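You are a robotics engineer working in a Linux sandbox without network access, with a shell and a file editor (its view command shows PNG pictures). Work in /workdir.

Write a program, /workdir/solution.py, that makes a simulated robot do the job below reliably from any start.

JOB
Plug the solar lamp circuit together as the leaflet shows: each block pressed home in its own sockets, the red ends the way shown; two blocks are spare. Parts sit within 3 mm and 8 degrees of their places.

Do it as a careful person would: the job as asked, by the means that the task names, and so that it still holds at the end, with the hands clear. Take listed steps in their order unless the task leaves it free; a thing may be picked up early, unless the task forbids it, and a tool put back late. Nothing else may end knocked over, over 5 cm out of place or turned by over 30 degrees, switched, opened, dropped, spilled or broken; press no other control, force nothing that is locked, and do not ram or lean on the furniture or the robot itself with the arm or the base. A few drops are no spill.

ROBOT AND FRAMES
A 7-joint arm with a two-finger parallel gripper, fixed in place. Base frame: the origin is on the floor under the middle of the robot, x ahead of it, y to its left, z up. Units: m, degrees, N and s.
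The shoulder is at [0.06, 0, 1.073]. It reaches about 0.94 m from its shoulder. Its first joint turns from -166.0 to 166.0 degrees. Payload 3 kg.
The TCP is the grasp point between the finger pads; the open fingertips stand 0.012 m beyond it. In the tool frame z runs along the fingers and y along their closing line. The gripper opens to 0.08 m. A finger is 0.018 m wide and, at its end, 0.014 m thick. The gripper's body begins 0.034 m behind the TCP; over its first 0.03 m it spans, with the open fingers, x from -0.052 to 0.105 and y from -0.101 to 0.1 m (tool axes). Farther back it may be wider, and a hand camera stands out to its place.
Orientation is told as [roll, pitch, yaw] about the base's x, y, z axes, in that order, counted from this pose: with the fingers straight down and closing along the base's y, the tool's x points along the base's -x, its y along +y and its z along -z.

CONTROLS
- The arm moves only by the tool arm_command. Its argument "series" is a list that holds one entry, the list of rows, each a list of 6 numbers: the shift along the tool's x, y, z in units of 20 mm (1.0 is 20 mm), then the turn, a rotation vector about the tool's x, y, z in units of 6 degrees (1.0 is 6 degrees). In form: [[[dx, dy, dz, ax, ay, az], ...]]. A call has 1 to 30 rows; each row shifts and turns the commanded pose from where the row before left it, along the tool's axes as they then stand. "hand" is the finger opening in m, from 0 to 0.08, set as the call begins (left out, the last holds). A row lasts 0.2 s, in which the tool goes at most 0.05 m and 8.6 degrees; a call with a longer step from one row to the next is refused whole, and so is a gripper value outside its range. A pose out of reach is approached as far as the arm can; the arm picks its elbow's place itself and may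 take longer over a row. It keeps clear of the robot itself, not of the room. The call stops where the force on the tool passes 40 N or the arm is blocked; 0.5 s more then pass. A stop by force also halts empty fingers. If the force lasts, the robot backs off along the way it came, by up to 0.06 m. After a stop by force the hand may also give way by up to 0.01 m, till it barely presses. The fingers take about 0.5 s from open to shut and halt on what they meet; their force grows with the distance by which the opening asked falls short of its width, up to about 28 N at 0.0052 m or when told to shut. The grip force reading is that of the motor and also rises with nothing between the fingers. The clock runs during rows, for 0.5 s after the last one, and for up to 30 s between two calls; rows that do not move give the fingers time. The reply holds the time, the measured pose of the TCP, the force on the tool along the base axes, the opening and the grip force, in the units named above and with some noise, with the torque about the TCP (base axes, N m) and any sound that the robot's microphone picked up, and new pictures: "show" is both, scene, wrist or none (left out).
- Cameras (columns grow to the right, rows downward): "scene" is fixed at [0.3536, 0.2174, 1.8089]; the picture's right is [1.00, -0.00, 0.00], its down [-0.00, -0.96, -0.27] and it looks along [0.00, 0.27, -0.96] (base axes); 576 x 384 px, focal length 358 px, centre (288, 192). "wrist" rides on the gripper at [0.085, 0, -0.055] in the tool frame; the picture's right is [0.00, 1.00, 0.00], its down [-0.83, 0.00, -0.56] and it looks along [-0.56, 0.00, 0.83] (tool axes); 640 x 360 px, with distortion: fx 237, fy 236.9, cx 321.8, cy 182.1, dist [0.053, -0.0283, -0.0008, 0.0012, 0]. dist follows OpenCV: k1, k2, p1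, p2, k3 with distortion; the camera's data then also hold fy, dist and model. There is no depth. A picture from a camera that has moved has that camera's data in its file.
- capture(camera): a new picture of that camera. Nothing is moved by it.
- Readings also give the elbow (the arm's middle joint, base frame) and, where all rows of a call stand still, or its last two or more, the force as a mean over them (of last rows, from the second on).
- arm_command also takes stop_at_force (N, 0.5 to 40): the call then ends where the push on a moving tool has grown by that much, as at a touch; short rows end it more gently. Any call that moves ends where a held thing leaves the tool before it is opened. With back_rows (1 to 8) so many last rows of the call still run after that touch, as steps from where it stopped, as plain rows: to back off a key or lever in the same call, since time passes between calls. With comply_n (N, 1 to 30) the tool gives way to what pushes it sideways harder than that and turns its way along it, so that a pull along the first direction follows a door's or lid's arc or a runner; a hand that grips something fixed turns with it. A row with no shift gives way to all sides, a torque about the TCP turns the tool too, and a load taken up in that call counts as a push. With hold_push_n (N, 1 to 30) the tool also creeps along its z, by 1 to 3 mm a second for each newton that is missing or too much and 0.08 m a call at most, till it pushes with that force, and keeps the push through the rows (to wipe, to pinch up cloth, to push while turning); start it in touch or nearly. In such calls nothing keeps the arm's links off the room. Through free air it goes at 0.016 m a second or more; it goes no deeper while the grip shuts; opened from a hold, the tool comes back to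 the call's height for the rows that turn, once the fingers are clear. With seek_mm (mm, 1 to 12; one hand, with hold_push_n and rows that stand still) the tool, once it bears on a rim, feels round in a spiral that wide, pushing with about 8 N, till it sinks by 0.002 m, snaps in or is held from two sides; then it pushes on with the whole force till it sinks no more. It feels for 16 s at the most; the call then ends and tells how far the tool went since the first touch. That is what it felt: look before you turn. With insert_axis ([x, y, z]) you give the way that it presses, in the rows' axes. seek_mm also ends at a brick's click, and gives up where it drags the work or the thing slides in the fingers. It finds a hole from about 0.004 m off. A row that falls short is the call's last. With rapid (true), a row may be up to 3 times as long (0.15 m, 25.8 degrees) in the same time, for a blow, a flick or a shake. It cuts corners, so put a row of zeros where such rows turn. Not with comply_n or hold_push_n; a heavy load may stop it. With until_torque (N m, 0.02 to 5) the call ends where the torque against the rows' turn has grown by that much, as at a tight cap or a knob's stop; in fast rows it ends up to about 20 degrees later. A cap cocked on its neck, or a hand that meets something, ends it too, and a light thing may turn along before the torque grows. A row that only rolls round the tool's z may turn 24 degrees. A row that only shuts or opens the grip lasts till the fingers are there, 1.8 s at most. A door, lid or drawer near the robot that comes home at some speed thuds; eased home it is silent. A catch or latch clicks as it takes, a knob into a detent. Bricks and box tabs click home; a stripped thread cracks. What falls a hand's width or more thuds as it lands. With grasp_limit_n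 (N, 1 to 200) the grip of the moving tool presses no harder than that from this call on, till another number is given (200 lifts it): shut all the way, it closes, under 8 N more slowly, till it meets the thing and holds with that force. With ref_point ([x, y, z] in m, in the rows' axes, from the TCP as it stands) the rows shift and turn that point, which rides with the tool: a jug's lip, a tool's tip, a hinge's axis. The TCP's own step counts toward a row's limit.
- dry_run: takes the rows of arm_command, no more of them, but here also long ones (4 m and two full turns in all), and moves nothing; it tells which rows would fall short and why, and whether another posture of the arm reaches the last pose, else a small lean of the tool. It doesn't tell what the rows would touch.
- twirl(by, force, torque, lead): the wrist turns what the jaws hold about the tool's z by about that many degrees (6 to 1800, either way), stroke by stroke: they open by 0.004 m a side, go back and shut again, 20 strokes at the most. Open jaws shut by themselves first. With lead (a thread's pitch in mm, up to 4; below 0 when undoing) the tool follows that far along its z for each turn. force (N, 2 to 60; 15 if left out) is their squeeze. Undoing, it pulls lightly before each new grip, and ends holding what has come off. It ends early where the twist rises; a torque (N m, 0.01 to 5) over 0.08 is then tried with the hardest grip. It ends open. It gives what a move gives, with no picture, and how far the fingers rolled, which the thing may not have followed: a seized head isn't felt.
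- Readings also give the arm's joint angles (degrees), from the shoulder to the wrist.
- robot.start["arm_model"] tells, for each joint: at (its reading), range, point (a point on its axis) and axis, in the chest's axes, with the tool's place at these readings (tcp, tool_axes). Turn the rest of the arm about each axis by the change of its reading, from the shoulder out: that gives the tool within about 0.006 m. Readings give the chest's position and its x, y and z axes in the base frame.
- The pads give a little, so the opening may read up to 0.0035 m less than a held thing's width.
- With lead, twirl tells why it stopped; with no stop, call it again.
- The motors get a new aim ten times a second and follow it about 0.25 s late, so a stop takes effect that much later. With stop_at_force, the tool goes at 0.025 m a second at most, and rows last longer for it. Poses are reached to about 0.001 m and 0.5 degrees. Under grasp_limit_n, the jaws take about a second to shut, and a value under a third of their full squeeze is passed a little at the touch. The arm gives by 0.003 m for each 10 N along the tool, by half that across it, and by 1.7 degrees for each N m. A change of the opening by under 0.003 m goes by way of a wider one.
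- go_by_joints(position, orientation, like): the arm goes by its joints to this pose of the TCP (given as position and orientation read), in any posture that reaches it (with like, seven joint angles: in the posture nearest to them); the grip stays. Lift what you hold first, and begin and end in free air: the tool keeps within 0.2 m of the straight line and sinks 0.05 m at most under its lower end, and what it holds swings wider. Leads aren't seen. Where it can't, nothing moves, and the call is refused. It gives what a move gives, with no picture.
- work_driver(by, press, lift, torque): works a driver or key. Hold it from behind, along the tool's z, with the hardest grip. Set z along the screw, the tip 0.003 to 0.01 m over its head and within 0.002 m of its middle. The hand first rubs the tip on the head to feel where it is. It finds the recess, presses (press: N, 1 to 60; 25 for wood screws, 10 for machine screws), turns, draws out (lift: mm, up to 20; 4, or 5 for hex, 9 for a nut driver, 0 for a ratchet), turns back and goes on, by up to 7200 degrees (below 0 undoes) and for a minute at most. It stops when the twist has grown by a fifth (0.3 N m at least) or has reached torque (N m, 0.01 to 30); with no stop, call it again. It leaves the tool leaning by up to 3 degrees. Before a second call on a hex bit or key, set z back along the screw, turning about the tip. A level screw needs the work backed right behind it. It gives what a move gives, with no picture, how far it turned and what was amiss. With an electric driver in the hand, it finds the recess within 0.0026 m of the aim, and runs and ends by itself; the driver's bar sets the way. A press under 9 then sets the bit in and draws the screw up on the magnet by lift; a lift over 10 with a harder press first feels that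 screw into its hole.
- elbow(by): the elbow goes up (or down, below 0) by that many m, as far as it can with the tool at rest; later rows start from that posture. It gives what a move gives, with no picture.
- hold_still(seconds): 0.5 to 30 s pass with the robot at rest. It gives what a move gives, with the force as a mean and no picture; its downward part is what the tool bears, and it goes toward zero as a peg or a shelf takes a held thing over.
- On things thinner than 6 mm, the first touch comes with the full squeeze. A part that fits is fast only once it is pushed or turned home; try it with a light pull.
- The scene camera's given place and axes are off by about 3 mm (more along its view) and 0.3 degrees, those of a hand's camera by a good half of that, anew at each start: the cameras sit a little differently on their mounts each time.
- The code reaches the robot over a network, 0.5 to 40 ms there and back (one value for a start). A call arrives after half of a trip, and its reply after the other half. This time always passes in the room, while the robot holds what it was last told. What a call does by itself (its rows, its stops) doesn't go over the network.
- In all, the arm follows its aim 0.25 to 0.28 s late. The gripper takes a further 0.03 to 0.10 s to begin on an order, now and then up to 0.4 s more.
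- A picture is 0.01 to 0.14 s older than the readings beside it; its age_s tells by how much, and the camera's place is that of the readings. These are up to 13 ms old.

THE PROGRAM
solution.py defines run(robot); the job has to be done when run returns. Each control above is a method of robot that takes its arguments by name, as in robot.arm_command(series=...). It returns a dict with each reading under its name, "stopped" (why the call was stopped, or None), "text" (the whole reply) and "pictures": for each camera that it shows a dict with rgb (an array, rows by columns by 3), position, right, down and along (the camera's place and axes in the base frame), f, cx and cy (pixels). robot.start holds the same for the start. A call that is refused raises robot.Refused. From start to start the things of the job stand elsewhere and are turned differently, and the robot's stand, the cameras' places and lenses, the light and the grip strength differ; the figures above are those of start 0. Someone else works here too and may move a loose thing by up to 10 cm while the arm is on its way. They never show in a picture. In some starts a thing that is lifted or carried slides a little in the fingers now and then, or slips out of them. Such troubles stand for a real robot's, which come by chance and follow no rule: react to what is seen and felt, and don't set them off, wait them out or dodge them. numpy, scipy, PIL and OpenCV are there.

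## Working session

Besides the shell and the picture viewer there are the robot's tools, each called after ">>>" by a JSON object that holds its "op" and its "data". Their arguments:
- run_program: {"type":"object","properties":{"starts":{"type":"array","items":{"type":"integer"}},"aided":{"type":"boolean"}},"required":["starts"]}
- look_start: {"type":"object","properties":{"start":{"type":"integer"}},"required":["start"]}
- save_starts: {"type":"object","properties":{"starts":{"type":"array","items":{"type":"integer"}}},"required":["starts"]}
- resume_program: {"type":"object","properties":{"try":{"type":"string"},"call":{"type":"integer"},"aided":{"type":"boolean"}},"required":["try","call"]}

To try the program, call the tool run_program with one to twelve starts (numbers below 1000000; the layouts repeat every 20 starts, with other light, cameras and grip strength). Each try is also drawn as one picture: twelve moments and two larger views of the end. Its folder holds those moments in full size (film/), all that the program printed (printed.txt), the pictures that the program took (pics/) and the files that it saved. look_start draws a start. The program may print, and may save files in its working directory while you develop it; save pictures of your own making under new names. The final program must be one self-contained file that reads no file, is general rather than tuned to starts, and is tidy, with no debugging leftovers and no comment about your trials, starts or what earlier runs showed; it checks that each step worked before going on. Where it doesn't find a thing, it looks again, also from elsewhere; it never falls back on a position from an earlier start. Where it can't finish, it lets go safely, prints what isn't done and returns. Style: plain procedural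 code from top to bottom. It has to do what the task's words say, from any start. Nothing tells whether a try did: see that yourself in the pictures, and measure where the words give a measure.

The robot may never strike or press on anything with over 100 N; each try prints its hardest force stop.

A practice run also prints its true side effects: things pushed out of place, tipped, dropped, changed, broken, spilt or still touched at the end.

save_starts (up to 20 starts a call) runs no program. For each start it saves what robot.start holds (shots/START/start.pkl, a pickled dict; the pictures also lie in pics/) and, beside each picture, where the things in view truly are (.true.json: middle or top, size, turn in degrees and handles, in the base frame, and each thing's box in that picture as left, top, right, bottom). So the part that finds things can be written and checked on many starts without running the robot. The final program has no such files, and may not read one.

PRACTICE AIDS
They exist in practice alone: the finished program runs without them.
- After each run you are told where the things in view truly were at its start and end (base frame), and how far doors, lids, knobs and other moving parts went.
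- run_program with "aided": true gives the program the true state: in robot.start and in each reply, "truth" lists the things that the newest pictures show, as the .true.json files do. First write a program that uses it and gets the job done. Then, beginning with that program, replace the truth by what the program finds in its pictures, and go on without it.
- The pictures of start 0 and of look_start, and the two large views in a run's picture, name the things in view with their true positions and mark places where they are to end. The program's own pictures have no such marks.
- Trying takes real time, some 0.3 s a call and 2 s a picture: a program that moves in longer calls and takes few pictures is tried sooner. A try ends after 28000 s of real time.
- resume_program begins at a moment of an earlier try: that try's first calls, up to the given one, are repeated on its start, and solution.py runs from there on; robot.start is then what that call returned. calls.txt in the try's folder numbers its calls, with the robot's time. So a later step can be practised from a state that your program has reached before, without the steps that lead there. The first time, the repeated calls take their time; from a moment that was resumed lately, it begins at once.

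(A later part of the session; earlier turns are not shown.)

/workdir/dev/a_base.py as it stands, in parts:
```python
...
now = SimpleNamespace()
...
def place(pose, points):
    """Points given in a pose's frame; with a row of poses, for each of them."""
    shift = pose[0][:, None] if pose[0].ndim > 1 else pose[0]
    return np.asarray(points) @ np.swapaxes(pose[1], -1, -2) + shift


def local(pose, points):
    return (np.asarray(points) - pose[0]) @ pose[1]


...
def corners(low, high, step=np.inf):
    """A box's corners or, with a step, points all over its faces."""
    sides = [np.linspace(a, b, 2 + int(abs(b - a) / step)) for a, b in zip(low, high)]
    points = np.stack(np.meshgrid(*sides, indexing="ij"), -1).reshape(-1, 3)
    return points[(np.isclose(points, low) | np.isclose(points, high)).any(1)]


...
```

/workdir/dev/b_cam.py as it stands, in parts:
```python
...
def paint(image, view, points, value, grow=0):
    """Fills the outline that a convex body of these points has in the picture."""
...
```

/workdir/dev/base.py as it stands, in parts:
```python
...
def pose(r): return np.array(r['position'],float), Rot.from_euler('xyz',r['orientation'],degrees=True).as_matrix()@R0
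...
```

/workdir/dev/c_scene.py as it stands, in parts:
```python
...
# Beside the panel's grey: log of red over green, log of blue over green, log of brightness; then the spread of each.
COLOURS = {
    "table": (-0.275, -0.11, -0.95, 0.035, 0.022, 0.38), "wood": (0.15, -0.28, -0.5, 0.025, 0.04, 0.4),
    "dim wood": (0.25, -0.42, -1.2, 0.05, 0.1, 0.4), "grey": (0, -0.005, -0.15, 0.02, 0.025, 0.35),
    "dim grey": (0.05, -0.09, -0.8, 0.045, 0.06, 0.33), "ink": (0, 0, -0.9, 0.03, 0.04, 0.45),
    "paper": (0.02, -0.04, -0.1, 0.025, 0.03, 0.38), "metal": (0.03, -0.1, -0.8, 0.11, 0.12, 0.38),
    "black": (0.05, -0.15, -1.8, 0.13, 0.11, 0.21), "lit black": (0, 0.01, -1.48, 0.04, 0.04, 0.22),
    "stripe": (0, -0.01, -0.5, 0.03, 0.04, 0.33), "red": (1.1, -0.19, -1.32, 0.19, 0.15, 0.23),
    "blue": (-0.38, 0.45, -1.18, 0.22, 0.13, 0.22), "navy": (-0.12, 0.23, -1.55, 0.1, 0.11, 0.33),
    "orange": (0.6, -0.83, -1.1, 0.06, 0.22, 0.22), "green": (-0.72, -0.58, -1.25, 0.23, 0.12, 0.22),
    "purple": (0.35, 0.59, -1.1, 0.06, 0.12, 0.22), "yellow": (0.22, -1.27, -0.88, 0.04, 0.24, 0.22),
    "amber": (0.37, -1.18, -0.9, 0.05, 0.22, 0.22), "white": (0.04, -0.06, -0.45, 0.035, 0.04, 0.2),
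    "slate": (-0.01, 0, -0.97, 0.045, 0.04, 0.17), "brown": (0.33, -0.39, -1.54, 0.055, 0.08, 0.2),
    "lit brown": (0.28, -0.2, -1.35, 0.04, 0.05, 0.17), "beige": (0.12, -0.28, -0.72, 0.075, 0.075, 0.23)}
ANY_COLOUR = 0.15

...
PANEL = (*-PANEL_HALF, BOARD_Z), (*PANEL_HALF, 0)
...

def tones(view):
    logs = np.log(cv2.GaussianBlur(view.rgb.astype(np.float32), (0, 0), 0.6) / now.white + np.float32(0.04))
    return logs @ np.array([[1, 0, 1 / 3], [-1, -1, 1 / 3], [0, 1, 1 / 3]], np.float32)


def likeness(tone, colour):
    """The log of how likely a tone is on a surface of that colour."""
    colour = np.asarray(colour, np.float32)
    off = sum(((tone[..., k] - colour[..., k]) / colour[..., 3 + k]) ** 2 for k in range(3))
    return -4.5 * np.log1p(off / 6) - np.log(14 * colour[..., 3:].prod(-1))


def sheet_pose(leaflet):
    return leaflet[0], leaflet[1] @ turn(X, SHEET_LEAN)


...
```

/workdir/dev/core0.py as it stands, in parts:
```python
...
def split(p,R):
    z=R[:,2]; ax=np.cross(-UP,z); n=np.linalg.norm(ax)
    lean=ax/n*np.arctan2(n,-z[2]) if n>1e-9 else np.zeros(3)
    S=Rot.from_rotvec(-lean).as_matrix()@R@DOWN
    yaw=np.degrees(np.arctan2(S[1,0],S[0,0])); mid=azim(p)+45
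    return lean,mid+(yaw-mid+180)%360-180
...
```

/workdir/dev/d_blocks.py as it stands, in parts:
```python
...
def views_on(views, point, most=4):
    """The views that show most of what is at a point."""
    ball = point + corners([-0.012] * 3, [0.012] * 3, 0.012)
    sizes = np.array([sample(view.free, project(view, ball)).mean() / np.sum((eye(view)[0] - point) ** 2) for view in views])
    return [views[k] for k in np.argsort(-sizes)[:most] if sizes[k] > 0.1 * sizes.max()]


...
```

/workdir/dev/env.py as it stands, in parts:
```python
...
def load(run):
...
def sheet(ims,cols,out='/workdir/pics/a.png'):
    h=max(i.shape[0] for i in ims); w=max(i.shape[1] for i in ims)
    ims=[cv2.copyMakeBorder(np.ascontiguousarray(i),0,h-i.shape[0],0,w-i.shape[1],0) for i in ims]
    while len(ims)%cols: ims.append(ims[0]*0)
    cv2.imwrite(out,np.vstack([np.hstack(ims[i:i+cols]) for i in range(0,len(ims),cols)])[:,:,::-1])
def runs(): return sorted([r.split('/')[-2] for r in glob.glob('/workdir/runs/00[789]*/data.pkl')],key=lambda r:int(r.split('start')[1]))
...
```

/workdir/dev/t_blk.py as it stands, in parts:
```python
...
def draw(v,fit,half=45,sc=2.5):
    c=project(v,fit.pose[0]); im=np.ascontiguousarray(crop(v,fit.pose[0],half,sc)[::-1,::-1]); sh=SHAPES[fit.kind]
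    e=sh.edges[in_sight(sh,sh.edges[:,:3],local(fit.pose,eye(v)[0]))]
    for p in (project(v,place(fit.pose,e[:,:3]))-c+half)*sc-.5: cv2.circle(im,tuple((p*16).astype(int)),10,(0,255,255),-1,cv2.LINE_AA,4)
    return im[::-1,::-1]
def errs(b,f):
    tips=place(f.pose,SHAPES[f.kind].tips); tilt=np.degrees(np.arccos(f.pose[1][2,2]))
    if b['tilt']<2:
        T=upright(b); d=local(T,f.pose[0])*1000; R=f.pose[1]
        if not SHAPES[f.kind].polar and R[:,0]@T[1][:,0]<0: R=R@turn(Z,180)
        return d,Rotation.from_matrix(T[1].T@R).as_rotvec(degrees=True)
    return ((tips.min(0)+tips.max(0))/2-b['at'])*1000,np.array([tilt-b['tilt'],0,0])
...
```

```bash
cd /workdir/dev; cat g_plan.py h_job.py
```

```text
# ---------------------------------------------------------------- choosing grasps

PAD = plane_grid((7.5 * MM, 9 * MM), 1.5 * MM).reshape(-1, 3)[:, [0, 2, 1]] + Z * 1.5 * MM
RELEASE = 8 * MM


def seats(kind, slot):
    """The poses of a block that is pressed home in a slot: one, or two if it has no red end."""
    x, y, yaw = slot
    return [join(now.panel, (np.array([x * MM, y * MM, HALF_HEIGHT]), turn(Z, yaw + flip)))
            for flip in ((0,) if SHAPES[kind].polar else (0, 180))]


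def grasps_of(block, heights, skews):
    """The free grasps on a block's sides or ends, the best first. A skewed grasp turns the block as it shuts."""
    size = np.array([HALF_LENGTH, SHAPES[block.kind].half, HALF_HEIGHT])
    lean, up, aside = (values.ravel() for values in np.meshgrid(np.arange(-65, 66, 5), np.arange(0, 16, 2.5), (0, -4, 4, -8, 8)))
    found = []
    for axis, sign, skew, gap in itertools.product((0, 1), (1, -1), skews, (6 * MM, 3 * MM)):
        pose = block.pose[0], turn(Z, skew) @ block.pose[1]
        closing = sign * pose[1][:, axis]
        if abs(closing[2]) > 0.6:
            continue
        upward = (Z - closing * closing[2]) / np.sqrt(1 - closing[2] ** 2)
        level = np.array([np.cross(upward, closing), closing, -upward]).T
        tools = pose[0] + np.outer(up * MM, upward) + np.outer(aside * MM, level[:, 0]), level @ turn(Y, lean)
        held = join(inverse(tools), pose)
        touch = (np.abs(local(pose, place(tools, PAD))) < size).all(-1)
        share = touch.mean(1)
        width = 2 * size[axis]
        opening = 2 * (np.abs(closing @ block.pose[1]) @ size + gap)
        points = hand_points(width, opening)
        keep = np.flatnonzero(share > 0.25)
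        keep = keep[is_clear(heights, take(tools, keep), points)]
        keep = keep[is_clear(heights, (tools[0][keep] + upward * 0.015, tools[1][keep]), points)]
        cost = (-3 * np.minimum(share, 0.8) + (lean / 50) ** 2 + np.abs(aside) / 20 + 0.3 * (axis == 0)
                + 0.6 * (gap < 4 * MM) + abs(skew) / 15 + 3 * abs(closing[2]))
        found += [SimpleNamespace(tool=take(tools, k), held=take(held, k), width=width, opening=opening, upward=upward,
                                  cost=cost[k], family=(axis, sign, skew, lean[k])) for k in keep]
    families = {grasp.family: grasp.tool for grasp in sorted(found, key=lambda grasp: -grasp.cost)}
    spare = dict(zip(families, ease(heights, stack(families.values())) if families else []))
    for grasp in found:
        grasp.cost += max(0, 20 - spare[grasp.family]) / 20
    return sorted((grasp for grasp in found if spare[grasp.family] > 2), key=lambda grasp: grasp.cost)


def into_slot(kind, slot, grasps, heights, slack):
    """Pairs of a grasp and a seat with which the block goes straight in, the best first."""
    pairs = []
    for width, seat in itertools.product({grasp.width for grasp in grasps}, seats(kind, slot)):
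        some = [grasp for grasp in grasps if grasp.width == width]
        tools = join(seat, inverse(stack([grasp.held for grasp in some])))
        clear = np.flatnonzero(is_clear(heights - slack * 1.5 * MM, tools, hand_points(width, width + RELEASE)))
        clear = clear[:300]
        pairs += [(some[k].cost + max(0, 25 - spare) / 25, some[k], seat)
                  for k, spare in zip(clear, ease(heights, take(tools, clear))) if spare > 6 - 4 * slack]
    return [pair[1:] for pair in sorted(pairs, key=lambda pair: pair[0])]


def free_spots(heights):
    """Level places on the board and the table with room round them, well within reach; the best first, with their costs."""
    spots = place(now.bench, plane_grid((0.5, 0.15), 0.01).reshape(-1, 3))
    spots[:, 2] = floor_under(spots)
    rings = np.vstack([turn(Z, np.arange(0, 360, 12)) @ X * radius for radius in (0.008, 0.015, 0.022, 0.029)])
    spots = spots[np.abs(above(heights, spots[:, None] + rings)).max(1) < MM]
    gap = np.min([np.linalg.norm(spots - block.pose[0], axis=1) for block in now.blocks] + [np.ones(len(spots))], 0)
    cost = 20 * np.maximum(0, 0.11 - gap) + (np.linalg.norm((spots - now.shoulder)[:, :2], axis=1) / 0.12 - 4.5) ** 2
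    cost += 2 * np.linalg.norm(spots - now.panel[0], axis=1) + now.random.uniform(0, 0.2, len(spots))
    chosen = []
    for k in np.argsort(cost):
        if len(chosen) < 10 and gap[k] > 0.05 and all(np.linalg.norm(spots[k] - spots[j]) > 0.05 for j in chosen):
            chosen.append(k)
    return spots[chosen], cost[chosen]


def onto_bench(kind, rests, grasps, heights, slack):
    """Yields pairs of a grasp and a pose on a free spot in one of these rests, roughly the best first."""
    spots, costs = free_spots(heights)
    heights = heights - slack * 2 * MM
    yaws = turn(Z, np.arange(0, 360, 20) + now.random.uniform(0, 20))
    tried = set()
    points = {width: hand_points(width, width + RELEASE) for width in {grasp.width for grasp in grasps}}
    for grasp, number in itertools.product(grasps, range(len(rests))):
        depth = -(SHAPES[kind].tips @ rests[number][2]).min()
        tool = join((Z * depth, rests[number]), inverse(grasp.held))
        if (grasp.family, number) in tried or place(tool, points[grasp.width])[:, 2].min() < CLEARANCE + (0.5 - 2 * slack) * MM:
            continue
        tried.add((grasp.family, number))
        poses = np.repeat(spots + Z * depth, len(yaws), 0), np.tile(yaws @ rests[number], (len(spots), 1, 1))
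        tools = join(poses, inverse(grasp.held))
        clear = np.flatnonzero(is_clear(heights, tools, points[grasp.width]))
        spare = ease(heights, take(tools, clear))
        spin = np.abs(lean_and_spin(take(tools, clear))[1] - lean_and_spin(grasp.tool)[1]) if len(clear) else 0
        cost = np.repeat(costs, len(yaws))[clear] + np.maximum(0, 35 - spare) / 12 + spin / 300
        for k in [k for k in np.argsort(cost) if spare[k] > 8 - 5 * slack][:3]:
            yield grasp, take(poses, clear[k])


def ways_on(kind, slot, rot, grasps, heights, any_way=True, slack=0):
    """Yields a grasp, where it takes a block that now is turned so, and whether that is its slot; the best first.
    A block that can't go straight in is stood on its pins, one on its top is laid down first, and a last resort
    is to move it as it lies to where there is more room. With slack, the margins are a little smaller."""
    if slot:
        yield from ((grasp, seat, True) for grasp, seat in into_slot(kind, slot, grasps, heights, slack))
    nearest = RESTS[np.argsort(-RESTS[:, 2] @ rot[2])]
    choices = [RESTS[:1]] + [RESTS[2:]] * int(rot[2, 2] < -0.5) + [nearest[:1], nearest[1:]] * any_way
    for rests in choices:
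        yield from ((grasp, pose, False) for grasp, pose in onto_bench(kind, rests, grasps, heights, slack))


def plans_for(block, slot, without=()):
    """Yields the grasps with which a block can be brought on its way, the best first."""
    heights = height_map([block, *without])
    straight = grasps_of(block, heights, (0,))
    yield from ways_on(block.kind, slot, block.pose[1], straight, heights, any_way=False)
    skewed = grasps_of(block, heights, (-12, 12, -24, 24, -36, 36))
    yield from ways_on(block.kind, None, block.pose[1], straight + skewed, heights)


# ---------------------------------------------------------------- the job

# The leaflet's steps: the block, and its slot as x and y in mm on the panel and the way that its red end points.
CIRCUIT = [("link", (-60, -60, 0)), ("link", (0, -60, 0)), ("link", (60, -60, 0)),
           ("link", (-90, -30, 90)), ("link", (-30, -30, 90)), ("link", (60, 60, 0)),
           ("diode", (-60, 60, 180)), ("solar", (-90, 30, 90)),
           ("fuse", (0, 60, 0)), ("capacitor", (-30, 30, 90)),
           ("lamp", (90, -30, 90)), ("resistor", (90, 30, 90))]
PIN_LENGTH = 14 * MM
WIDE_OPEN = 0.08


def has_hold():
    """Whether something is still between the fingers."""
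    if now.held and now.reply["gripper_width"] < 8 * MM:
        print("The", now.held.kind, "block has slipped out.")
        now.held, now.lost_at = None, tool_pose()[0]
    return now.held is not None


def see_held(view):
    """Measures how the block sits in the fingers. Tells whether it sits much as was thought."""
    kind, before = now.held.kind, now.held.pose
    views = unblocked([study(view, holding=True)], [])

    def fit(start, spread, pull, rounds):
        spread = np.array(spread) * [MM, MM, MM, 0.01, 0.01, 0.01]
        by = climb(lambda by: merit(kind, views, join(view.tool, nudged(start, by))) - pull * ((by / spread) ** 2).sum(1), spread, rounds)
        pose = nudged(start, by)
        return pose, judge(kind, views, join(view.tool, pose), resting_only=False)

    pose, near = fit(before, (1.2, 0.4, 1.2, 0.5, 4, 0.5), 50, 14)
    starts = [nudged(before, np.array([x, 0, z, 0, roll, 0]))
              for x, z in ((0, 0), (0.005, 0), (-0.005, 0), (0, 0.006)) for roll in (-0.35, 0, 0.35)]
    far = max((fit(start, (2.5, 0.4, 2.5, 0.5, 12, 0.5), 5, 5) for start in starts), key=lambda found: found[1].merit)
    far = fit(far[0], (1.5, 0.4, 1.5, 0.5, 6, 0.5), 5, 14)
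    keep("held", view, kind, before, pose, far[0])
    trace("held", kind, round(near.mark, 2), round(near.pixels), (pose[0] - before[0]) * 1000, Rotation.from_matrix(pose[1] @ before[1].T).as_rotvec(degrees=True)[1], "far", round((far[1].merit - near.merit) / near.pixels, 2), (far[0][0] - before[0]) * 1000, Rotation.from_matrix(far[0][1] @ before[1].T).as_rotvec(degrees=True)[1])
    if far[1].merit > near.merit + 0.15 * near.pixels:
        pose, near = far
    now.held.sure = near.mark > 0.2
    if now.held.sure:
        now.held.pose = pose
    return now.held.sure and np.linalg.norm(pose[0] - before[0]) < 3 * MM and angle_between(pose[1], before[1]) < 6


def pick_up(block, grasp):
    """Takes a block with this grasp; False if the hand can't get there."""
    ready = grasp.tool[0] + grasp.upward * 0.015, grasp.tool[1]
    hover = in_free_air(ready, hand_points(grasp.width, grasp.opening))
    if not travel(hover, then=[grasp.tool], hand=float(grasp.opening), show="wrist"):
        return False
    view = study(look())
    fit = refine(block.kind, unblocked([view], others(block)), block.pose, np.array([1, 1, 0, 0, 0, 0.5]), 8)
    keep("hover", view, block.kind, block.pose, fit.pose)
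    trace("hover", block.kind, fit.mark, round(fit.pixels), (fit.pose[0] - block.pose[0]) * 1000)
    if fit.pixels > 200 and (fit.mark < 0.4 * block.mark or np.linalg.norm(fit.pose[0] - block.pose[0]) > 3 * MM):
        raise Setback(f"the {block.kind} block isn't where it was")
    arrive(hover, 1.5 * MM)
    arrive(ready, 0.8 * MM, 0.02, stop_at_force=4)
    arrive(grasp.tool, 0.6 * MM, 0.004, stop_at_force=4)
    tool = tool_pose()
    wait(2, hand=0)
    width = now.reply["gripper_width"]
    trace("grip", block.kind, grasp.family, width, grasp.width, now.reply["gripper_force"], (tool[0] - grasp.tool[0]) * 1000)
    if not -4 * MM < width - grasp.width < (2 * MM if grasp.family[2] == 0 else 12 * MM):
        wait(2, hand=float(grasp.opening))
        raise Setback(f"the fingers didn't shut on the {block.kind} block")
    now.held = SimpleNamespace(kind=block.kind, width=max(width, grasp.width), lay=block.pose[1], sure=True,
                               pose=(grasp.held[0] + (grasp.tool[0] - tool[0]) @ tool[1] * [1, 0, 1], grasp.held[1]))
    now.blocks = others(block)
    rise()
    return True


def push():
    """How hard the bench pushes the hand up."""
    return now.reply.get("mean force", now.reply["contact_force"])[2]


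def let_go(unloaded):
    """Takes the load off the held block, opens the fingers and lifts the hand. Gives the block as it is left."""
    for _ in range(3):
        wait(3)
        trace("load", push() - unloaded, now.reply.get("mean force"))
        if push() - unloaded < 2:
            break
        slide(raised(tool_pose(), (push() - unloaded - 1) / 3300))
    block = SimpleNamespace(kind=now.held.kind, pose=join(tool_pose(), now.held.pose), pixels=0, mark=1)
    opening = min(WIDE_OPEN, now.held.width + RELEASE)
    now.held = None
    now.blocks.append(block)
    wait(2, hand=float(opening))
    return block


def set_down(pose):
    """Lowers the held block till it touches, and leaves it there."""
    see_held(look())
    tool = join(pose, inverse(now.held.pose))
    arrive(in_free_air(tool, carried()), 1.5 * MM)
    wait(3)
    unloaded = push()
    if slide(raised(tool, 8 * MM), 0.02, stop_at_force=3, show="wrist"):
        if not see_held(look()) and now.held.sure:
            raise Setback(f"the {now.held.kind} block has slid in the fingers")
        tool = join(pose, inverse(now.held.pose))
        arrive(raised(tool, 5 * MM), 0.4 * MM, stop_at_force=3)
        slide(raised(tool, -8 * MM), 1.2 * MM, stop_at_force=2)
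    trace("set down", (tool_pose()[0] - tool[0]) * 1000, angle_between(tool_pose()[1], tool[1]))
    if has_hold():
        let_go(unloaded)
    rise()


def plug_in(slot, seat):
    """Lines the held block's pins up over a slot and presses it home."""
    kind, on_panel = now.held.kind, join(inverse(now.panel), seat)

    def seated_tool(offset=(0, 0)):
        pose = join(now.panel, on_panel)
        return join((pose[0] + pose[1][:, :2] @ offset, pose[1]), inverse(now.held.pose))

    def measure():
        view = look()
        follow_panel([view])
        if not see_held(view):
            raise Setback(f"the {kind} block has slid in the fingers")

    measure()
    arrive(in_free_air(seated_tool(), carried()), 1.5 * MM)
    wait(3)
    unloaded = push()
    for offset in np.array([(0, 0), (0, 0), (1.5, 0), (-1.5, 0), (0, 1.5), (0, -1.5)]) * MM:
        arrive(raised(seated_tool(), PIN_LENGTH + 6 * MM), MM, 0.02, stop_at_force=4, show="wrist")
        measure()
        tool = seated_tool(offset)
        arrive(raised(tool, PIN_LENGTH + 3 * MM), 0.25 * MM, stop_at_force=4)
        now.snapped = False
        slide(raised(tool, -3.5 * MM), 2 * MM, stop_at_force=8)
        short = tool_pose()[0][2] - tool[0][2]
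        trace("pressed", kind, short * 1000, now.snapped, now.reply["contact_force"], local(tool, tool_pose()[0]) * 1000)
        if not has_hold():
            raise Setback("the block was lost")
        if not now.snapped and short < PIN_LENGTH - 4 * MM:
            slide(raised(tool, -7 * MM), 2 * MM, stop_at_force=18, comply_n=4)
            short = tool_pose()[0][2] - tool[0][2]
            trace("pressed harder", kind, short * 1000, now.snapped, now.reply["contact_force"])
        if now.snapped or short < 1.5 * MM:
            break
        if short > PIN_LENGTH - 4 * MM:
            now.held.pose = now.held.pose[0] + (PIN_LENGTH - short) * tool_pose()[1][2], now.held.pose[1]
        slide(raised(tool_pose(), PIN_LENGTH + 5 * MM - short))
    else:
        now.held.sure = False
        raise Setback(f"the {kind} block doesn't go in")
    block = let_go(unloaded)
    block.pose, block.slot = join(now.panel, on_panel), slot
    now.seated.append(block)
    rise()
    wait(2, hand=WIDE_OPEN, show="wrist")
    check_seated([look()], [block])


def check_seated(views, blocks):
    """Counts those of these blocks as loose again that the pictures don't show in their seats."""
    follow_panel(views)
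    views = [view if hasattr(view, "tone") else study(view) for view in views]
    for block in blocks:
        fit = refine(block.kind, unblocked(views, others(block)), block.pose)
        trace("seated", block.kind, fit.mark, round(fit.pixels), local(block.pose, fit.pose[0]) * 1000, angle_between(fit.pose[1], block.pose[1]))
        if fit.pixels > 400 and (fit.mark < 0.3 or np.linalg.norm(fit.pose[0] - block.pose[0]) > 4 * MM):
            print("The", block.kind, "block isn't in its seat.")
            now.seated = [other for other in now.seated if other is not block]


def deliver(slot):
    """Brings the held block into a slot if it can go straight in, or else puts it down better than it lay."""
    trusted = now.held.sure
    see_held(look())
    held = now.held
    grasp = SimpleNamespace(tool=tool_pose(), held=held.pose, width=held.width, cost=0, family=None)
    ways = ways_on(held.kind, slot if trusted and held.sure else None, held.lay, [grasp], height_map(), slack=1)
    for _, pose, is_seat in itertools.islice(ways, 9):
        tool = join(pose, inverse(held.pose))
        trace("deliver", held.kind, is_seat, local(now.bench, pose[0]), pose[1][2], np.degrees(np.arccos(-tool[1][2, 2])))
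        if travel(in_free_air(tool, carried()), then=[tool], show="wrist"):
            return plug_in(slot, pose) if is_seat else set_down(pose)
    raise Setback(f"there is no place for the {held.kind} block")


def take_first(block, slot):
    """Picks a block up with the best grasp that the hand gets to."""
    tried = set()
    for grasp, _, _ in plans_for(block, slot):
        if grasp.family not in tried:
            tried.add(grasp.family)
            if pick_up(block, grasp):
                return True
            if len(tried) > 12:
                break
    return False


def fetch(kind, slot):
    """Picks up a block of this kind or, first, one that is in its way. Tells whether it is the one for the slot."""
    if now.lost_at is not None:
        spot, now.lost_at = now.lost_at * [1, 1, 0] + Z * floor_under(now.lost_at), None
        scan(close_views(spot, 3), spot, (0.2, 0.2))
    if not loose(kind) or len(missing_kinds()) > len(now.unfound):
        survey()
        now.unfound = missing_kinds()
    if not loose(kind):
        raise Setback(f"no {kind} block is to be seen")
    in_the_way = [block for block in others(*now.seated) if np.linalg.norm(block.pose[0] - seats(kind, slot)[0][0]) < 0.045]
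    block = min(in_the_way or loose(kind), key=lambda block: 0.3 * (block.pose[1][2, 2] < 0.9) + now.random.uniform(0, 0.1 * now.setbacks)
                + abs(np.linalg.norm((block.pose[0] - now.shoulder)[:2]) - 0.5))
    block = inspect(block.kind, block.pose[0])
    if take_first(block, slot if block.kind == kind else None):
        return block.kind == kind
    neighbours = [other for other in others(block, *now.seated) if "spare" not in other.kind]
    for other in sorted(neighbours, key=lambda other: np.linalg.norm(other.pose[0] - block.pose[0]))[:3]:
        if any(plans_for(block, slot, [other])) and take_first(inspect(other.kind, other.pose[0]), None):
            return other.kind == kind
    raise Setback(f"the hand can't get at the {block.kind} block")


def steps_left():
    return [(kind, slot) for kind, slot in CIRCUIT if all(block.slot != slot for block in now.seated)]


def assemble():
    """Works through the leaflet's steps, with a new look after each setback."""
    for _ in range(90):
        if now.setbacks > 10:
            return
        left = steps_left()
        try:
            if not left:
                check_seated(close_views(now.panel[0], 3), list(now.seated))
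                if not steps_left():
                    return
                continue
            kind, slot = left[0]
            if not has_hold():
                fetch(kind, slot)
            if has_hold():
                deliver(slot if now.held.kind == kind else None)
        except Setback as setback:
            print("Setback:", setback)
            trace("SETBACK", setback)
            now.setbacks += 1
            has_hold()
            back_off()
        if len(steps_left()) < len(left):
            now.setbacks = 0


def back_off():
    """Lifts the hand into free air, whatever has happened."""
    for _ in range(3):
        if slide(in_free_air(tool_pose(), carried()), 0.02):
            return


def finish():
    """Puts down what is still held and takes the hand away from the work."""
    try:
        if has_hold():
            deliver(None)
    except Setback as setback:
        print("Setback:", setback)
    if has_hold():
        slide(raised(tool_pose(), -0.2), 0.02, stop_at_force=2)
        wait(2, hand=float(min(WIDE_OPEN, now.held.width + RELEASE)))
        now.held = None
    back_off()
    way = route(at_home(tool_pose()))
    if way:
        send(way, hand=WIDE_OPEN)


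def run(robot):
    vars(now).clear()
    vars(now).update(robot=robot, reply=robot.start, mount=np.zeros(6), random=np.random.default_rng(0), blocks=[], seated=[],
                     held=None, lost_at=None, unfound=[], snapped=False, surveys=0, setbacks=0,
                     shoulder=np.array(robot.start["chest position"]) + robot.start["arm_model"]["point"][0])
    try:
        get_bearings()
    except Setback as setback:
        print("Nothing is plugged in:", setback)
        return
    assemble()
    finish()
    for kind, slot in steps_left():
        print(f"Not done: the {kind} block at {slot[:2]} mm on the panel.")
    if not steps_left():
        print("All twelve blocks are plugged in.")
```

```bash
cd /workdir/dev; for f in env.py t_blk.py t_plan.py t_col2.py z_debug.py build.py; do echo "#### $f"; cat $f; done
```

```text
#### env.py
import pickle,time,sys,glob,os
def trace(*a): print(*[np.round(x,3) if isinstance(x,(np.ndarray,float,np.floating)) else x for x in a])
def quiet(*a): pass
keep=quiet
for f in sorted(glob.glob('/workdir/dev/[a-h]_*.py')): exec(compile(open(f).read(),f,'exec'))
np.set_printoptions(suppress=True,linewidth=200)
sys.path.insert(0,'/workdir/dev'); import lay
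def old_view(d):
    e=Rotation.from_matrix(d['tool'][1]@FINGERS_DOWN).as_euler('xyz',degrees=True); R=d['given'][1]
    pic=dict(rgb=d['rgb'],position=d['given'][0],right=R[:,0],down=R[:,1],along=R[:,2],f=d['focal'][0],fy=d['focal'][1],cx=d['centre'][0],cy=d['centre'][1],dist=list(d['dist']))
    n='wrist' if d['on_hand'] else 'scene'
    v=make_view(dict(position=d['tool'][0],orientation=e,gripper_width=d['opening'],pictures={n:pic}),n); v.tag=d['tag']; v.truth=d['truth']; return v
def load(run):
    d=pickle.load(open(f'/workdir/runs/{run}/data.pkl','rb')); s=int(run.split('start')[1])%20
    now.robot=SimpleNamespace(start=pickle.load(open(f'/workdir/shots/{s}/start.pkl','rb'))); now.shoulder=np.array([.06,0,1.073])
    now.panel,now.mount=pickle.load(open(f'/workdir/runs/{run}/cal.pkl','rb')); now.bench=now.panel
    V=[old_view(v) for v in d['views']]; B=d['blocks']
    c,y=lay.board(s); now.bias=now.panel[0]-[*c,.781]
    for b in B: b['kind']=b['name'][:-6]; b['at']=np.array(b['centre'])+now.bias
    x=[x for v in V for x in (v.truth or []) if 'leaflet' in x['name']][0]; R=turn(Z,x['yaw'])
    now.leaflet=(np.array([*x['centre'][:2],0.75])+now.bias+R@[0,-0.0965,0],R)
    now.white=find_white([v for v in V if v.tag in('high','cal','survey')]); now.blocks=[]
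    return V,B
def crop(v,p,half=45,sc=2.5,img=None):
    c=project(v,np.array(p)); im=cv2.getRectSubPix(v.rgb if img is None else img,(2*half,2*half),tuple(map(float,c)))
    return cv2.resize(im,None,fx=sc,fy=sc,interpolation=cv2.INTER_CUBIC)[::-1,::-1]
def sheet(ims,cols,out='/workdir/pics/a.png'):
    h=max(i.shape[0] for i in ims); w=max(i.shape[1] for i in ims)
    ims=[cv2.copyMakeBorder(np.ascontiguousarray(i),0,h-i.shape[0],0,w-i.shape[1],0) for i in ims]
    while len(ims)%cols: ims.append(ims[0]*0)
    cv2.imwrite(out,np.vstack([np.hstack(ims[i:i+cols]) for i in range(0,len(ims),cols)])[:,:,::-1])
def runs(): return sorted([r.split('/')[-2] for r in glob.glob('/workdir/runs/00[789]*/data.pkl')],key=lambda r:int(r.split('start')[1]))
def upright(b): return np.array([*b['at'][:2],b['foot_top_z'][0]+0.025+now.bias[2]]),turn(Z,b['yaw'])
def same(v,b): return isinstance(v.tag,dict) and v.tag['centre']==b['centre']
#### t_blk.py
import os; os.environ['OMP_NUM_THREADS']=os.environ['OPENBLAS_NUM_THREADS']='1'
exec(open('/workdir/dev/env.py').read())
cv2.setNumThreads(1)
def draw(v,fit,half=45,sc=2.5):
    c=project(v,fit.pose[0]); im=np.ascontiguousarray(crop(v,fit.pose[0],half,sc)[::-1,::-1]); sh=SHAPES[fit.kind]
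    e=sh.edges[in_sight(sh,sh.edges[:,:3],local(fit.pose,eye(v)[0]))]
    for p in (project(v,place(fit.pose,e[:,:3]))-c+half)*sc-.5: cv2.circle(im,tuple((p*16).astype(int)),10,(0,255,255),-1,cv2.LINE_AA,4)
    return im[::-1,::-1]
def errs(b,f):
    tips=place(f.pose,SHAPES[f.kind].tips); tilt=np.degrees(np.arccos(f.pose[1][2,2]))
    if b['tilt']<2:
        T=upright(b); d=local(T,f.pose[0])*1000; R=f.pose[1]
        if not SHAPES[f.kind].polar and R[:,0]@T[1][:,0]<0: R=R@turn(Z,180)
        return d,Rotation.from_matrix(T[1].T@R).as_rotvec(degrees=True)
    return ((tips.min(0)+tips.max(0))/2-b['at'])*1000,np.array([tilt-b['tilt'],0,0])
def job(r):
    V,B=load(r); E=[]; ims=[]
    for b in B:
        W=unblocked([study(v) for v in V if same(v,b)],[])
        if not W: continue
        s=sightings(W,b['at']+[.002,.001,0],(.02,.02),[b['kind']])
        if not s: print(r,b['kind'],'no sighting'); continue
        s=min(s,key=lambda e:np.linalg.norm(e[2]-b['at']))
        f=search(b['kind'],W,s[2])
        if f is None: print(r,b['kind'],'none'); ims+=[crop(v,b['at'],40,2.5) for v in W]; continue
        d,a=errs(b,f)
        if b['tilt']<2: E.append([list(KINDS).index(b['kind']),*d,*a,f.mark,s[0],np.linalg.norm((s[2]-f.pose[0])[:2])*1000])
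        bad=np.abs(d).max()>(1.7 if b['tilt']<2 else 4) or np.abs(a).max()>4.5
        if bad: print(r,b['kind'],b['tilt'],d.round(1),a.round(1),round(f.mark,2),round(s[0],2)); ims+=[draw(v,f,40,2.5) for v in W]
        for v in V: v.tone=v.edge=None
    return E,ims
if __name__=='__main__' and sys.argv[0].endswith('t_blk.py'):
  import multiprocessing as mp
  R=mp.Pool(2).map(job,[r for r in runs() if r.split('start')[1] in sys.argv[1].split(',') or sys.argv[1]=='all'],1)
  E=np.array([e for r in R for e in r[0]]); ims=[e for r in R for e in r[1]]
  for k,n in enumerate(KINDS): e=E[E[:,0]==k,1:]; print(f'{n:15s}',np.median(e[:,:7],0).round(1),e[:,:6].std(0).round(1),e[:,6:8].min(0).round(2),e[:,8].max().round(1))
  if ims: sheet(ims[:45],9)
#### t_plan.py
exec(open('/workdir/dev/t_blk.py').read())
def job(r):
    global trace
    V,B=load(r); out=[]; trace=quiet
    vars(now).update(seated=[],held=None,leaflet_doubt=0,random=np.random.default_rng(0))
    t=time.time(); S=[v for v in V if v.tag in('high','cal','survey')]
    scan(S,now.bench[0],(.56,.3)); t=time.time()-t
    for b in B:
        f=min([f for f in now.blocks if f.kind==b['kind']],key=lambda f:np.linalg.norm(f.pose[0]-b['at']),default=None)
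        if f is None: out.append(f"MISS {b['kind']}"); continue
        d,a=errs(b,f)
        if np.abs(d).max()>4 or np.abs(a).max()>10: out.append(f"BAD {b['kind']} {b['tilt']} {d.round()} {a.round()} m{f.mark:.1f}")
    print(r,f'{t:.0f}s n={len(now.blocks)} minmark {min(f.mark for f in now.blocks):.2f}',*out,flush=True)
    pickle.dump((now.blocks,now.panel,now.leaflet),open(f'/workdir/runs/{r}/world.pkl','wb'))
import multiprocessing as mp
mp.Pool(2).map(job,[r for r in runs() if r.split('start')[1] in sys.argv[1].split(',') or sys.argv[1]=='all'],1)
#### t_col2.py
exec(open('dev/t_blk.py').read())
from collections import defaultdict
def job(r):
    S=defaultdict(list); rng=np.random.default_rng(0)
    V,B=load(r)
    for v in V:
        if not v.on_hand or v.tag=='leaf': continue
        tone=tones(v); zones=np.zeros(v.free.shape,np.uint8)
        for name,pose,box in scenery(): paint(zones,v,place(pose,corners(*box,0.03)),list(SCENERY).index(name))
        pure=cv2.dilate(zones,np.ones((5,5)))==cv2.erode(zones,np.ones((5,5)))
        w=np.zeros(zones.shape,np.float32); d=w.copy()
        for z,c,nom in(('table','table',-.6),('board','wood',-.12),('panel','grey',.15)):
            C=COLOURS[c]; k=(zones==list(SCENERY).index(z))&(np.abs(tone[...,:2]-C[:2])<2.2*np.array(C[3:5])).all(-1)&(v.free>0); w[k]=1; d[k]=tone[...,2][k]-nom
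        bl=lambda a:cv2.GaussianBlur(a,(0,0),16); L=bl(d)/(bl(w)+1e-3)
        for b in B:
            if b['tilt']>1 or not(same(v,b) or isinstance(v.tag,str)) or np.linalg.norm(eye(v)[0]-b['at'])>.36: continue
            m=v.free.copy()
            for o in B:
                if o is b or np.linalg.norm(o['at']-b['at'])>.12: continue
                if o['tilt']<2:
                    for box in SHAPES[o['kind']].boxes: paint(m,v,place(upright(o),corners(*box)),0,3)
                else: paint(m,v,o['at']+corners((-.024,-.024,-.018),(.024,.024,.018)),0,2)
            sh=SHAPES[b['kind']]; T=upright(b); src=local(T,eye(v)[0]); F=sh.faces[in_sight(sh,sh.faces[:,:3],src)]
            F=F[F[:,3:6]@src/np.linalg.norm(src)>.25]
            lab=np.zeros(m.shape,np.uint8)
            for i in np.argsort([-np.linalg.norm(bx.mean(0)-src) for bx in sh.boxes]): paint(lab,v,place(T,corners(*sh.boxes[i])),int(i)+1)
            inner=(cv2.dilate(lab,np.ones((3,3)))==cv2.erode(lab,np.ones((3,3)))).astype(np.float32)
            p=project(v,place(T,F[:,:3])); ok=sample(m*inner,p)>.99; t=np.c_[sample(tone,p),sample(L,p),np.full(len(p),isinstance(v.tag,str))]
            for n,c in COLOURS.items():
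                for up in(0,1):
                    k=ok&(np.abs(F[:,7:13]-c).max(1)<1e-4)&((F[:,5]>.5)==up)
                    S[n+('^' if up else '|')]+=list(t[k][:12])
            for box in sh.boxes: paint(m,v,place(T,corners(*box)),0,3)
            c=project(v,T[0]); yy,xx=np.ogrid[:360,:640]; near=(np.hypot(xx-c[0],yy-c[1])<8/np.linalg.norm(src))&(m>0)&pure
            for i,n in enumerate(SCENERY):
                k=near&(zones==i); t=np.c_[tone[k],L[k],np.full(k.sum(),isinstance(v.tag,str))]
                if len(t): S[n]+=list(t[rng.integers(0,len(t),len(t)//60+1)])
    return S
import multiprocessing as mp
R=mp.Pool(2).map(job,runs(),1)
S={k:np.array([e for r in R for e in r[k]]) for k in dict.fromkeys(k for r in R for k in r)}
pickle.dump(S,open('dev/col.pkl','wb'))
sd=lambda f:((np.percentile(f,93,0)-np.percentile(f,7,0))/2.95).round(2)
for k,f in S.items():
    if len(f)<200: continue
    a=np.polyfit(f[:,3],f[:,2],1); near,far=f[f[:,4]==0],f[f[:,4]==1]
    if len(near) and len(far): print(f'{k:9s}',np.median(near[:,:4],0).round(2),np.median(far[:,:4],0).round(2),sd(f[:,:3]),a.round(2),sd(f[:,2]-np.polyval(a,f[:,3])),sd(f[:,2]-.6*f[:,3]))
#### z_debug.py


import pickle, time, traceback
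_OUT = open('log.txt', 'w'); _KEPT = []; _T0 = time.process_time()
np.set_printoptions(suppress=True, linewidth=200)
def trace(*a):
    print(f"[{_N[0]} {now.reply['clock']:.0f}s]", *[np.round(x, 3 if np.abs(x).max() < 1 else 1) if isinstance(x, (np.ndarray, float, np.floating)) else x for x in a], file=_OUT, flush=True)
_N = [0]
class _Robot:
    def __init__(s, r): s.r = r; s.start = r.start; s.Refused = r.Refused
    def __getattr__(s, n):
        def f(**k):
            _N[0] += 1; reply = getattr(s.r, n)(**k); reply['n'] = _N[0]
            h = reply.get('heard')
            if h and h != 'snap': trace('HEARD', h)
            return reply
        return f
_make_view = make_view
def make_view(reply, camera='wrist'):
    v = _make_view(reply, camera)
    r = {k: x for k, x in reply.items() if k not in ('pictures', 'text', 'arm_model')}
    r['pictures'] = {camera: {**reply['pictures'][camera], 'rgb': cv2.imencode('.png', reply['pictures'][camera]['rgb'])[1]}}
    v.raw = r
    return v
def _state(): return pickle.dumps({k: x for k, x in vars(now).items() if k not in ('robot', 'reply')})
def keep(tag, views, *a):
    _KEPT.append((tag, _N[0], [v.raw for v in (views if isinstance(views, list) else [views])], _state(), pickle.dumps(a)))
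_run = run
def run(robot):
    try: _run(_Robot(robot))
    except Exception: trace('CRASH', traceback.format_exc()); raise
    finally:
        trace('END cpu', round(time.process_time() - _T0), 'left', len(steps_left())); pickle.dump(_KEPT, open('kept.pkl', 'wb'))
#### build.py
import glob,sys,re
src=''.join(open(f).read() for f in sorted(glob.glob('/workdir/dev/[a-h]_*.py')))
if 'final' in sys.argv: src=''.join(l for l in src.splitlines(True) if not re.match(r'\s*(trace|keep)\(',l))
else: src+=open('/workdir/dev/z_debug.py').read()
compile(src,'s','exec'); open('/workdir/solution.py','w').write(src); print(len(src.splitlines()),'lines')
```

```bash
cd /workdir; python3 - <<'E'
import pickle,numpy as np
S=pickle.load(open('dev/col.pkl','rb'))
sd=lambda f:((np.percentile(f,93,0)-np.percentile(f,7,0))/2.95).round(2)
for k,f in S.items():
    if len(f)<200: continue
    f=f.copy(); f[:,2]-=.6*f[:,3]
    near,far=f[f[:,4]==0],f[f[:,4]==1]
    if len(near) and len(far): print(f'{k:11s}',len(near),len(far),np.median(near[:,:3],0).round(2),sd(near[:,:3]),np.median(far[:,:3],0).round(2),sd(far[:,:3]))
E
```

```text
metal|      163 1169 [ 0.15 -0.31 -0.8 ] [0.09 0.09 0.26] [ 0.15 -0.28 -0.68] [0.08 0.06 0.29]
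black|      3803 4784 [ 0.11 -0.19 -1.17] [0.1  0.09 0.26] [ 0.12 -0.2  -1.15] [0.08 0.09 0.25]
black^      3871 4616 [ 0.01 -0.01 -0.99] [0.06 0.06 0.22] [ 0.02 -0.02 -0.95] [0.07 0.07 0.24]
stripe|     346 322 [ 0.03  0.03 -0.31] [0.09 0.17 0.33] [ 0.04  0.06 -0.31] [0.08 0.13 0.27]
stripe^     2790 1985 [ 0.01 -0.01  0.02] [0.02 0.02 0.23] [ 0.01 -0.01  0.05] [0.02 0.03 0.27]
red|        2153 2018 [ 1.05 -0.29 -0.96] [0.23 0.11 0.19] [ 0.99 -0.29 -1.02] [0.25 0.1  0.24]
red^        1987 1480 [ 0.95 -0.07 -0.79] [0.22 0.07 0.14] [ 0.98 -0.1  -0.64] [0.24 0.08 0.15]
blue|       492 530 [-0.29  0.43 -0.7 ] [0.27 0.13 0.17] [-0.21  0.35 -0.78] [0.14 0.12 0.15]
navy|       612 651 [-0.19  0.26 -1.36] [0.17 0.16 0.32] [-0.15  0.18 -1.32] [0.16 0.14 0.37]
navy^       576 665 [-0.06  0.16 -1.05] [0.05 0.1  0.33] [-0.09  0.2  -1.  ] [0.06 0.1  0.25]
orange|     408 636 [ 0.61 -0.91 -0.75] [0.06 0.23 0.14] [ 0.6  -0.75 -0.78] [0.07 0.18 0.15]
orange^     540 763 [ 0.58 -0.61 -0.65] [0.07 0.15 0.16] [ 0.58 -0.69 -0.45] [0.07 0.21 0.14]
green|      1110 1223 [-0.92 -0.72 -1.01] [0.31 0.15 0.27] [-0.66 -0.6  -0.99] [0.32 0.15 0.21]
green^      1128 1131 [-0.71 -0.49 -0.9 ] [0.31 0.15 0.3 ] [-0.75 -0.5  -0.74] [0.3  0.16 0.22]
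purple|     648 799 [ 0.38  0.58 -0.67] [0.06 0.14 0.14] [ 0.35  0.48 -0.7 ] [0.07 0.17 0.15]
purple^     648 742 [ 0.3   0.57 -0.67] [0.07 0.14 0.17] [ 0.33  0.61 -0.46] [0.07 0.14 0.14]
yellow|     576 755 [ 0.23 -1.36 -0.56] [0.03 0.27 0.13] [ 0.23 -1.2  -0.63] [0.03 0.27 0.17]
yellow^     576 773 [ 0.2  -1.11 -0.47] [0.02 0.24 0.17] [ 0.19 -1.13 -0.29] [0.01 0.24 0.12]
amber|      525 526 [ 0.37 -1.18 -0.7 ] [0.06 0.4  0.25] [ 0.38 -1.2  -0.66] [0.05 0.39 0.2 ]
amber^      405 323 [ 0.35 -0.89 -0.43] [0.07 0.31 0.2 ] [ 0.34 -1.08 -0.35] [0.06 0.39 0.16]
white|      492 693 [ 0.05 -0.08 -0.1 ] [0.04 0.03 0.12] [ 0.07 -0.1  -0.16] [0.02 0.03 0.13]
white^      576 793 [ 0.04 -0.04 -0.13] [0.02 0.02 0.15] [ 0.04 -0.03  0.17] [0.02 0.02 0.14]
slate|      492 480 [ 0.02 -0.03 -0.59] [0.03 0.04 0.11] [ 0.04 -0.05 -0.63] [0.03 0.05 0.11]
slate^      720 709 [-0.05  0.02 -0.73] [0.06 0.05 0.15] [-0.03  0.01 -0.44] [0.04 0.04 0.17]
brown|      720 480 [ 0.32 -0.39 -1.03] [0.05 0.08 0.17] [ 0.29 -0.37 -1.  ] [0.07 0.06 0.14]
brown^      720 477 [ 0.27 -0.2  -0.97] [0.04 0.04 0.17] [ 0.28 -0.23 -0.84] [0.06 0.06 0.12]
beige|      603 416 [ 0.14 -0.29 -0.54] [0.07 0.11 0.22] [ 0.15 -0.33 -0.47] [0.06 0.25 0.25]
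beige^      858 627 [ 0.13 -0.25 -0.34] [0.06 0.08 0.19] [ 0.13 -0.27 -0.21] [0.05 0.09 0.15]
board       43741 12468 [ 0.15 -0.27 -0.34] [0.02 0.03 0.16] [ 0.15 -0.26 -0.17] [0.02 0.02 0.18]
rail        5715 1028 [ 0.25 -0.4  -0.72] [0.05 0.09 0.33] [ 0.24 -0.39 -0.65] [0.04 0.08 0.32]
label       628 263 [-0.29 -0.26 -0.69] [0.23 0.08 0.34] [-0.24 -0.23 -0.56] [0.19 0.07 0.29]
table       13025 3019 [-0.27 -0.11 -0.83] [0.03 0.02 0.14] [-0.27 -0.11 -0.71] [0.03 0.01 0.16]
panel       885 130 [ 0.05 -0.08 -0.39] [0.04 0.06 0.27] [ 0.04 -0.05 -0.05] [0.04 0.06 0.37]
room        192 118 [ 0.   -0.    0.12] [0.01 0.01 0.62] [ 0.   -0.   -0.34] [0.04 0.05 0.55]
leaflet     315 168 [ 0.03 -0.05  0.08] [0.02 0.02 0.29] [ 0.02 -0.05  0.08] [0.03 0.02 0.33]
```

```bash
cd /workdir/dev; python3 - <<'E'
s=open('c_scene.py').read()
a=s.index('COLOURS = {'); b=s.index('ANY_COLOUR')
s=s[:a]+'''COLOURS = {
    "table": (-0.275, -0.11, -0.77, 0.035, 0.022, 0.2), "wood": (0.15, -0.275, -0.27, 0.025, 0.04, 0.22),
    "dim wood": (0.25, -0.41, -0.72, 0.05, 0.09, 0.33), "grey": (0, -0.005, 0.02, 0.02, 0.025, 0.22),
    "dim grey": (0.05, -0.09, -0.4, 0.045, 0.06, 0.27), "ink": (0, 0, -0.6, 0.03, 0.04, 0.4),
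    "paper": (0.02, -0.04, 0.08, 0.025, 0.03, 0.3), "metal": (0.08, -0.18, -0.55, 0.11, 0.13, 0.35),
    "black": (0.09, -0.17, -1.2, 0.1, 0.1, 0.23), "lit black": (0.01, 0, -1.0, 0.045, 0.045, 0.21),
    "stripe": (0, -0.01, -0.05, 0.03, 0.04, 0.3), "red": (1.05, -0.19, -0.87, 0.2, 0.15, 0.22),
    "blue": (-0.3, 0.42, -0.74, 0.22, 0.13, 0.18), "navy": (-0.12, 0.21, -1.15, 0.1, 0.11, 0.33),
    "orange": (0.6, -0.78, -0.67, 0.06, 0.22, 0.2), "green": (-0.72, -0.57, -0.88, 0.25, 0.13, 0.23),
    "purple": (0.35, 0.57, -0.63, 0.06, 0.13, 0.18), "yellow": (0.22, -1.24, -0.48, 0.04, 0.25, 0.2),
    "amber": (0.37, -1.15, -0.53, 0.05, 0.28, 0.23), "white": (0.05, -0.07, -0.06, 0.03, 0.04, 0.17),
    "slate": (0, -0.01, -0.59, 0.045, 0.045, 0.16), "brown": (0.32, -0.385, -1.02, 0.055, 0.075, 0.16),
    "lit brown": (0.28, -0.21, -0.91, 0.045, 0.05, 0.16), "beige": (0.13, -0.28, -0.38, 0.07, 0.08, 0.23)}
'''+s[b:]
a=s.index('def tones'); b=s.index('def likeness')
s=s[:a]+'''def tones(view):
    """Each pixel's colour as COLOURS gives it. The table, the wood and the panel round it tell of light and shade."""
    logs = np.log(cv2.GaussianBlur(view.rgb.astype(np.float32), (0, 0), 0.6) / now.white + np.float32(0.04))
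    tone = logs @ np.array([[1, 0, 1 / 3], [-1, -1, 1 / 3], [0, 1, 1 / 3]], np.float32)
    on_panel, sums = np.zeros_like(view.free), np.zeros((*view.free.shape, 2), np.float32)
    paint(on_panel, view, place(now.panel, corners(*PANEL, 0.03)), 1)
    for name, in_full_light, where in (("table", -0.6, 1), ("wood", -0.12, 1), ("grey", 0.15, on_panel)):
        plain = (np.abs(tone[..., :2] - COLOURS[name][:2]) < 2.2 * np.array(COLOURS[name][3:5])).all(-1) * where * view.free
        sums += np.dstack([plain * (tone[..., 2] - in_full_light), plain])
    sums = cv2.GaussianBlur(sums, (0, 0), 16)
    tone[..., 2] -= 0.6 * (sums[..., 0] - 0.001) / (sums[..., 1] + 0.002)
    return tone


'''+s[b:]
open('c_scene.py','w').write(s)
E
cd /workdir; time python3 dev/t_plan.py all 2>&1 | cut -c1-260
```

```text
<string>:10: RuntimeWarning: invalid value encountered in arccos
008_start1 23s n=14 minmark 1.42 BAD solar 0 [ 1. -0.  1.] [-177.    2.    1.] m2.6
<string>:10: RuntimeWarning: invalid value encountered in arccos
009_start0 24s n=14 minmark 1.89
008_start2 16s n=13 minmark 1.62 MISS capacitor BAD spare lamp 0 [580. 195.   9.] [  1. -15.  75.] m1.8 BAD lamp 90 [133. -12.  52.] [-65.   0.   0.] m1.6 BAD link 0 [76. -0.  0.] [-0. -0. 53.] m1.6
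008_start3 17s n=14 minmark 1.52 BAD spare lamp 0 [ 457. -337.   -7.] [-47.  35. -46.] m2.2
008_start4 17s n=14 minmark 1.38 BAD lamp 0 [-1. -0.  1.] [-178.   -1.    4.] m1.4
007_start5 17s n=14 minmark 1.46
007_start6 17s n=14 minmark 1.13
009_start7 19s n=14 minmark 1.64
009_start8 14s n=14 minmark 1.10 BAD solar 0 [ 0. -0.  0.] [176.   3.  -1.] m2.6 BAD resistor 0 [-331. -129.    2.] [ 78. -24. -58.] m1.4 BAD spare lamp 0 [  46. -340.  -19.] [-30.  72. -96.] m1.1 BAD link 90 [-7.  6.  1.] [16.  0.  0.] m1.8 BAD lamp 0 [-252. 
008_start9 16s n=14 minmark 0.74
009_start10 16s n=14 minmark 1.07 BAD spare resistor 0 [-382. -238.    1.] [46. 64. 33.] m1.8
008_start11 19s n=14 minmark 1.03 BAD spare lamp 0 [600. 247. -29.] [-43. -63. -62.] m1.4 BAD lamp 0 [-396. -155.   40.] [ 91.  39. -97.] m2.1 BAD link 0 [-127. -161.  -18.] [ 82. -44. -44.] m2.2
009_start12 18s n=14 minmark 1.43 BAD link 180 [ 2. -1. -5.] [-38.   0.   0.] m1.5
009_start13 22s n=14 minmark 1.71
009_start14 17s n=14 minmark 0.86 BAD spare lamp 0 [ 213. -353.  -41.] [-85. 111. -66.] m2.0 BAD solar 0 [ 1. -1. -1.] [180.  -1.  -2.] m2.4 BAD link 0 [  71. -153.  -52.] [142.  56.  13.] m0.9
009_start15 22s n=14 minmark 0.77 BAD spare lamp 0 [ 178. -338.  -13.] [-77.  71. -67.] m2.0 BAD link 180 [ 0.  2. -3.] [-13.   0.   0.] m0.8 BAD link 0 [-83.  -5.   0.] [ -0.   0. -53.] m1.6 BAD lamp 0 [-115.  376.   12.] [-45.  19.  90.] m2.3 BAD spare resis
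009_start16 18s n=14 minmark 1.37 BAD link 0 [176.  15. -23.] [-159.  -84.    0.] m1.7
009_start17 21s n=13 minmark 1.19 MISS lamp BAD link 0 [139.  64.   0.] [-0.  0. -4.] m1.6
009_start18 19s n=14 minmark 1.14 BAD link 0 [-1.  0.  1.] [ 21.  13. -10.] m1.2 BAD spare lamp 0 [ 472. -339.  -17.] [123. -49. -19.] m1.1
009_start19 26s n=14 minmark 0.87 BAD link 0 [ 5.  1. 16.] [-8. 23.  0.] m1.7 BAD link 0 [-1.  4. -2.] [15.  6.  2.] m1.9
real	3m48.149s
user	5m37.861s
sys	1m11.563s
```

```bash
cd /workdir; cat > dev/t_bad.py <<'E'
exec(open('/workdir/dev/t_blk.py').read())
ims=[]
for r in runs():
    if r.split('start')[1] not in sys.argv[1].split(','): continue
    V,B=load(r); S=[v for v in V if v.tag in('high','cal','survey')]
    blocks=pickle.load(open(f'/workdir/runs/{r}/world.pkl','rb'))[0]
    for f in blocks:
        b=min([b for b in B if b['kind']==f.kind],key=lambda b:np.linalg.norm(f.pose[0]-b['at']))
        d,a=errs(b,f)
        if np.abs(d).max()>6 or np.abs(a).max()>30:
            print(r,f.kind,(local(now.bench,f.pose[0])*1000).round(),round(f.mark,1),round(f.pixels))
            ims+=[draw(v,f,36,2.2) for v in (views_on(S,f.pose[0])*2)[:2]]
sheet(ims[:48],8)
E
python3 dev/t_bad.py 1,2,3,4,8,10,11,14,15,16,17,18
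```

```text
008_start1 solar [-402. -145.   -5.] 2.6 2464
008_start2 link [194. 153. -24.] 1.7 2698
008_start2 lamp [295. 239.  32.] 1.6 825
008_start2 spare lamp [291. 235.  14.] 1.8 312
008_start3 spare lamp [ 168. -297.   -2.] 2.2 711
008_start4 lamp [149.  85.   4.] 1.4 3877
009_start8 link [286. 212. -23.] 1.8 1281
009_start8 solar [-437.  -85.   -6.] 2.6 1838
009_start8 lamp [ -23. -206.   34.] 2.3 814
009_start8 resistor [ -52. -266.    5.] 1.4 103
009_start8 spare resistor [ -48. -251.   14.] 1.6 119
009_start8 spare lamp [-243. -300.  -14.] 1.1 583
009_start10 spare resistor [ -38. -318.    6.] 1.8 123
008_start11 lamp [316. 240.  43.] 2.1 944
008_start11 spare lamp [311. 287. -24.] 1.4 85
008_start11 link [311. 325. -21.] 1.0 31
009_start14 solar [ -83. -121.    2.] 2.4 4328
009_start14 link [ 112. -302.  -49.] 0.9 601
009_start14 spare lamp [ -75. -313.  -36.] 2.0 449
009_start15 lamp [ -59. -247.   15.] 2.3 814
009_start15 spare resistor [ -79. -293.    1.] 1.5 66
009_start15 link [-126. -300.  -30.] 2.4 447
009_start15 spare lamp [-111. -298.   -8.] 2.0 233
009_start16 link [164. 132. -12.] 1.4 228
009_start17 link [313. 153. -22.] 1.8 2090
009_start18 spare lamp [ 183. -299.  -12.] 1.1 534<string>:10: RuntimeWarning: invalid value encountered in arccos
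```

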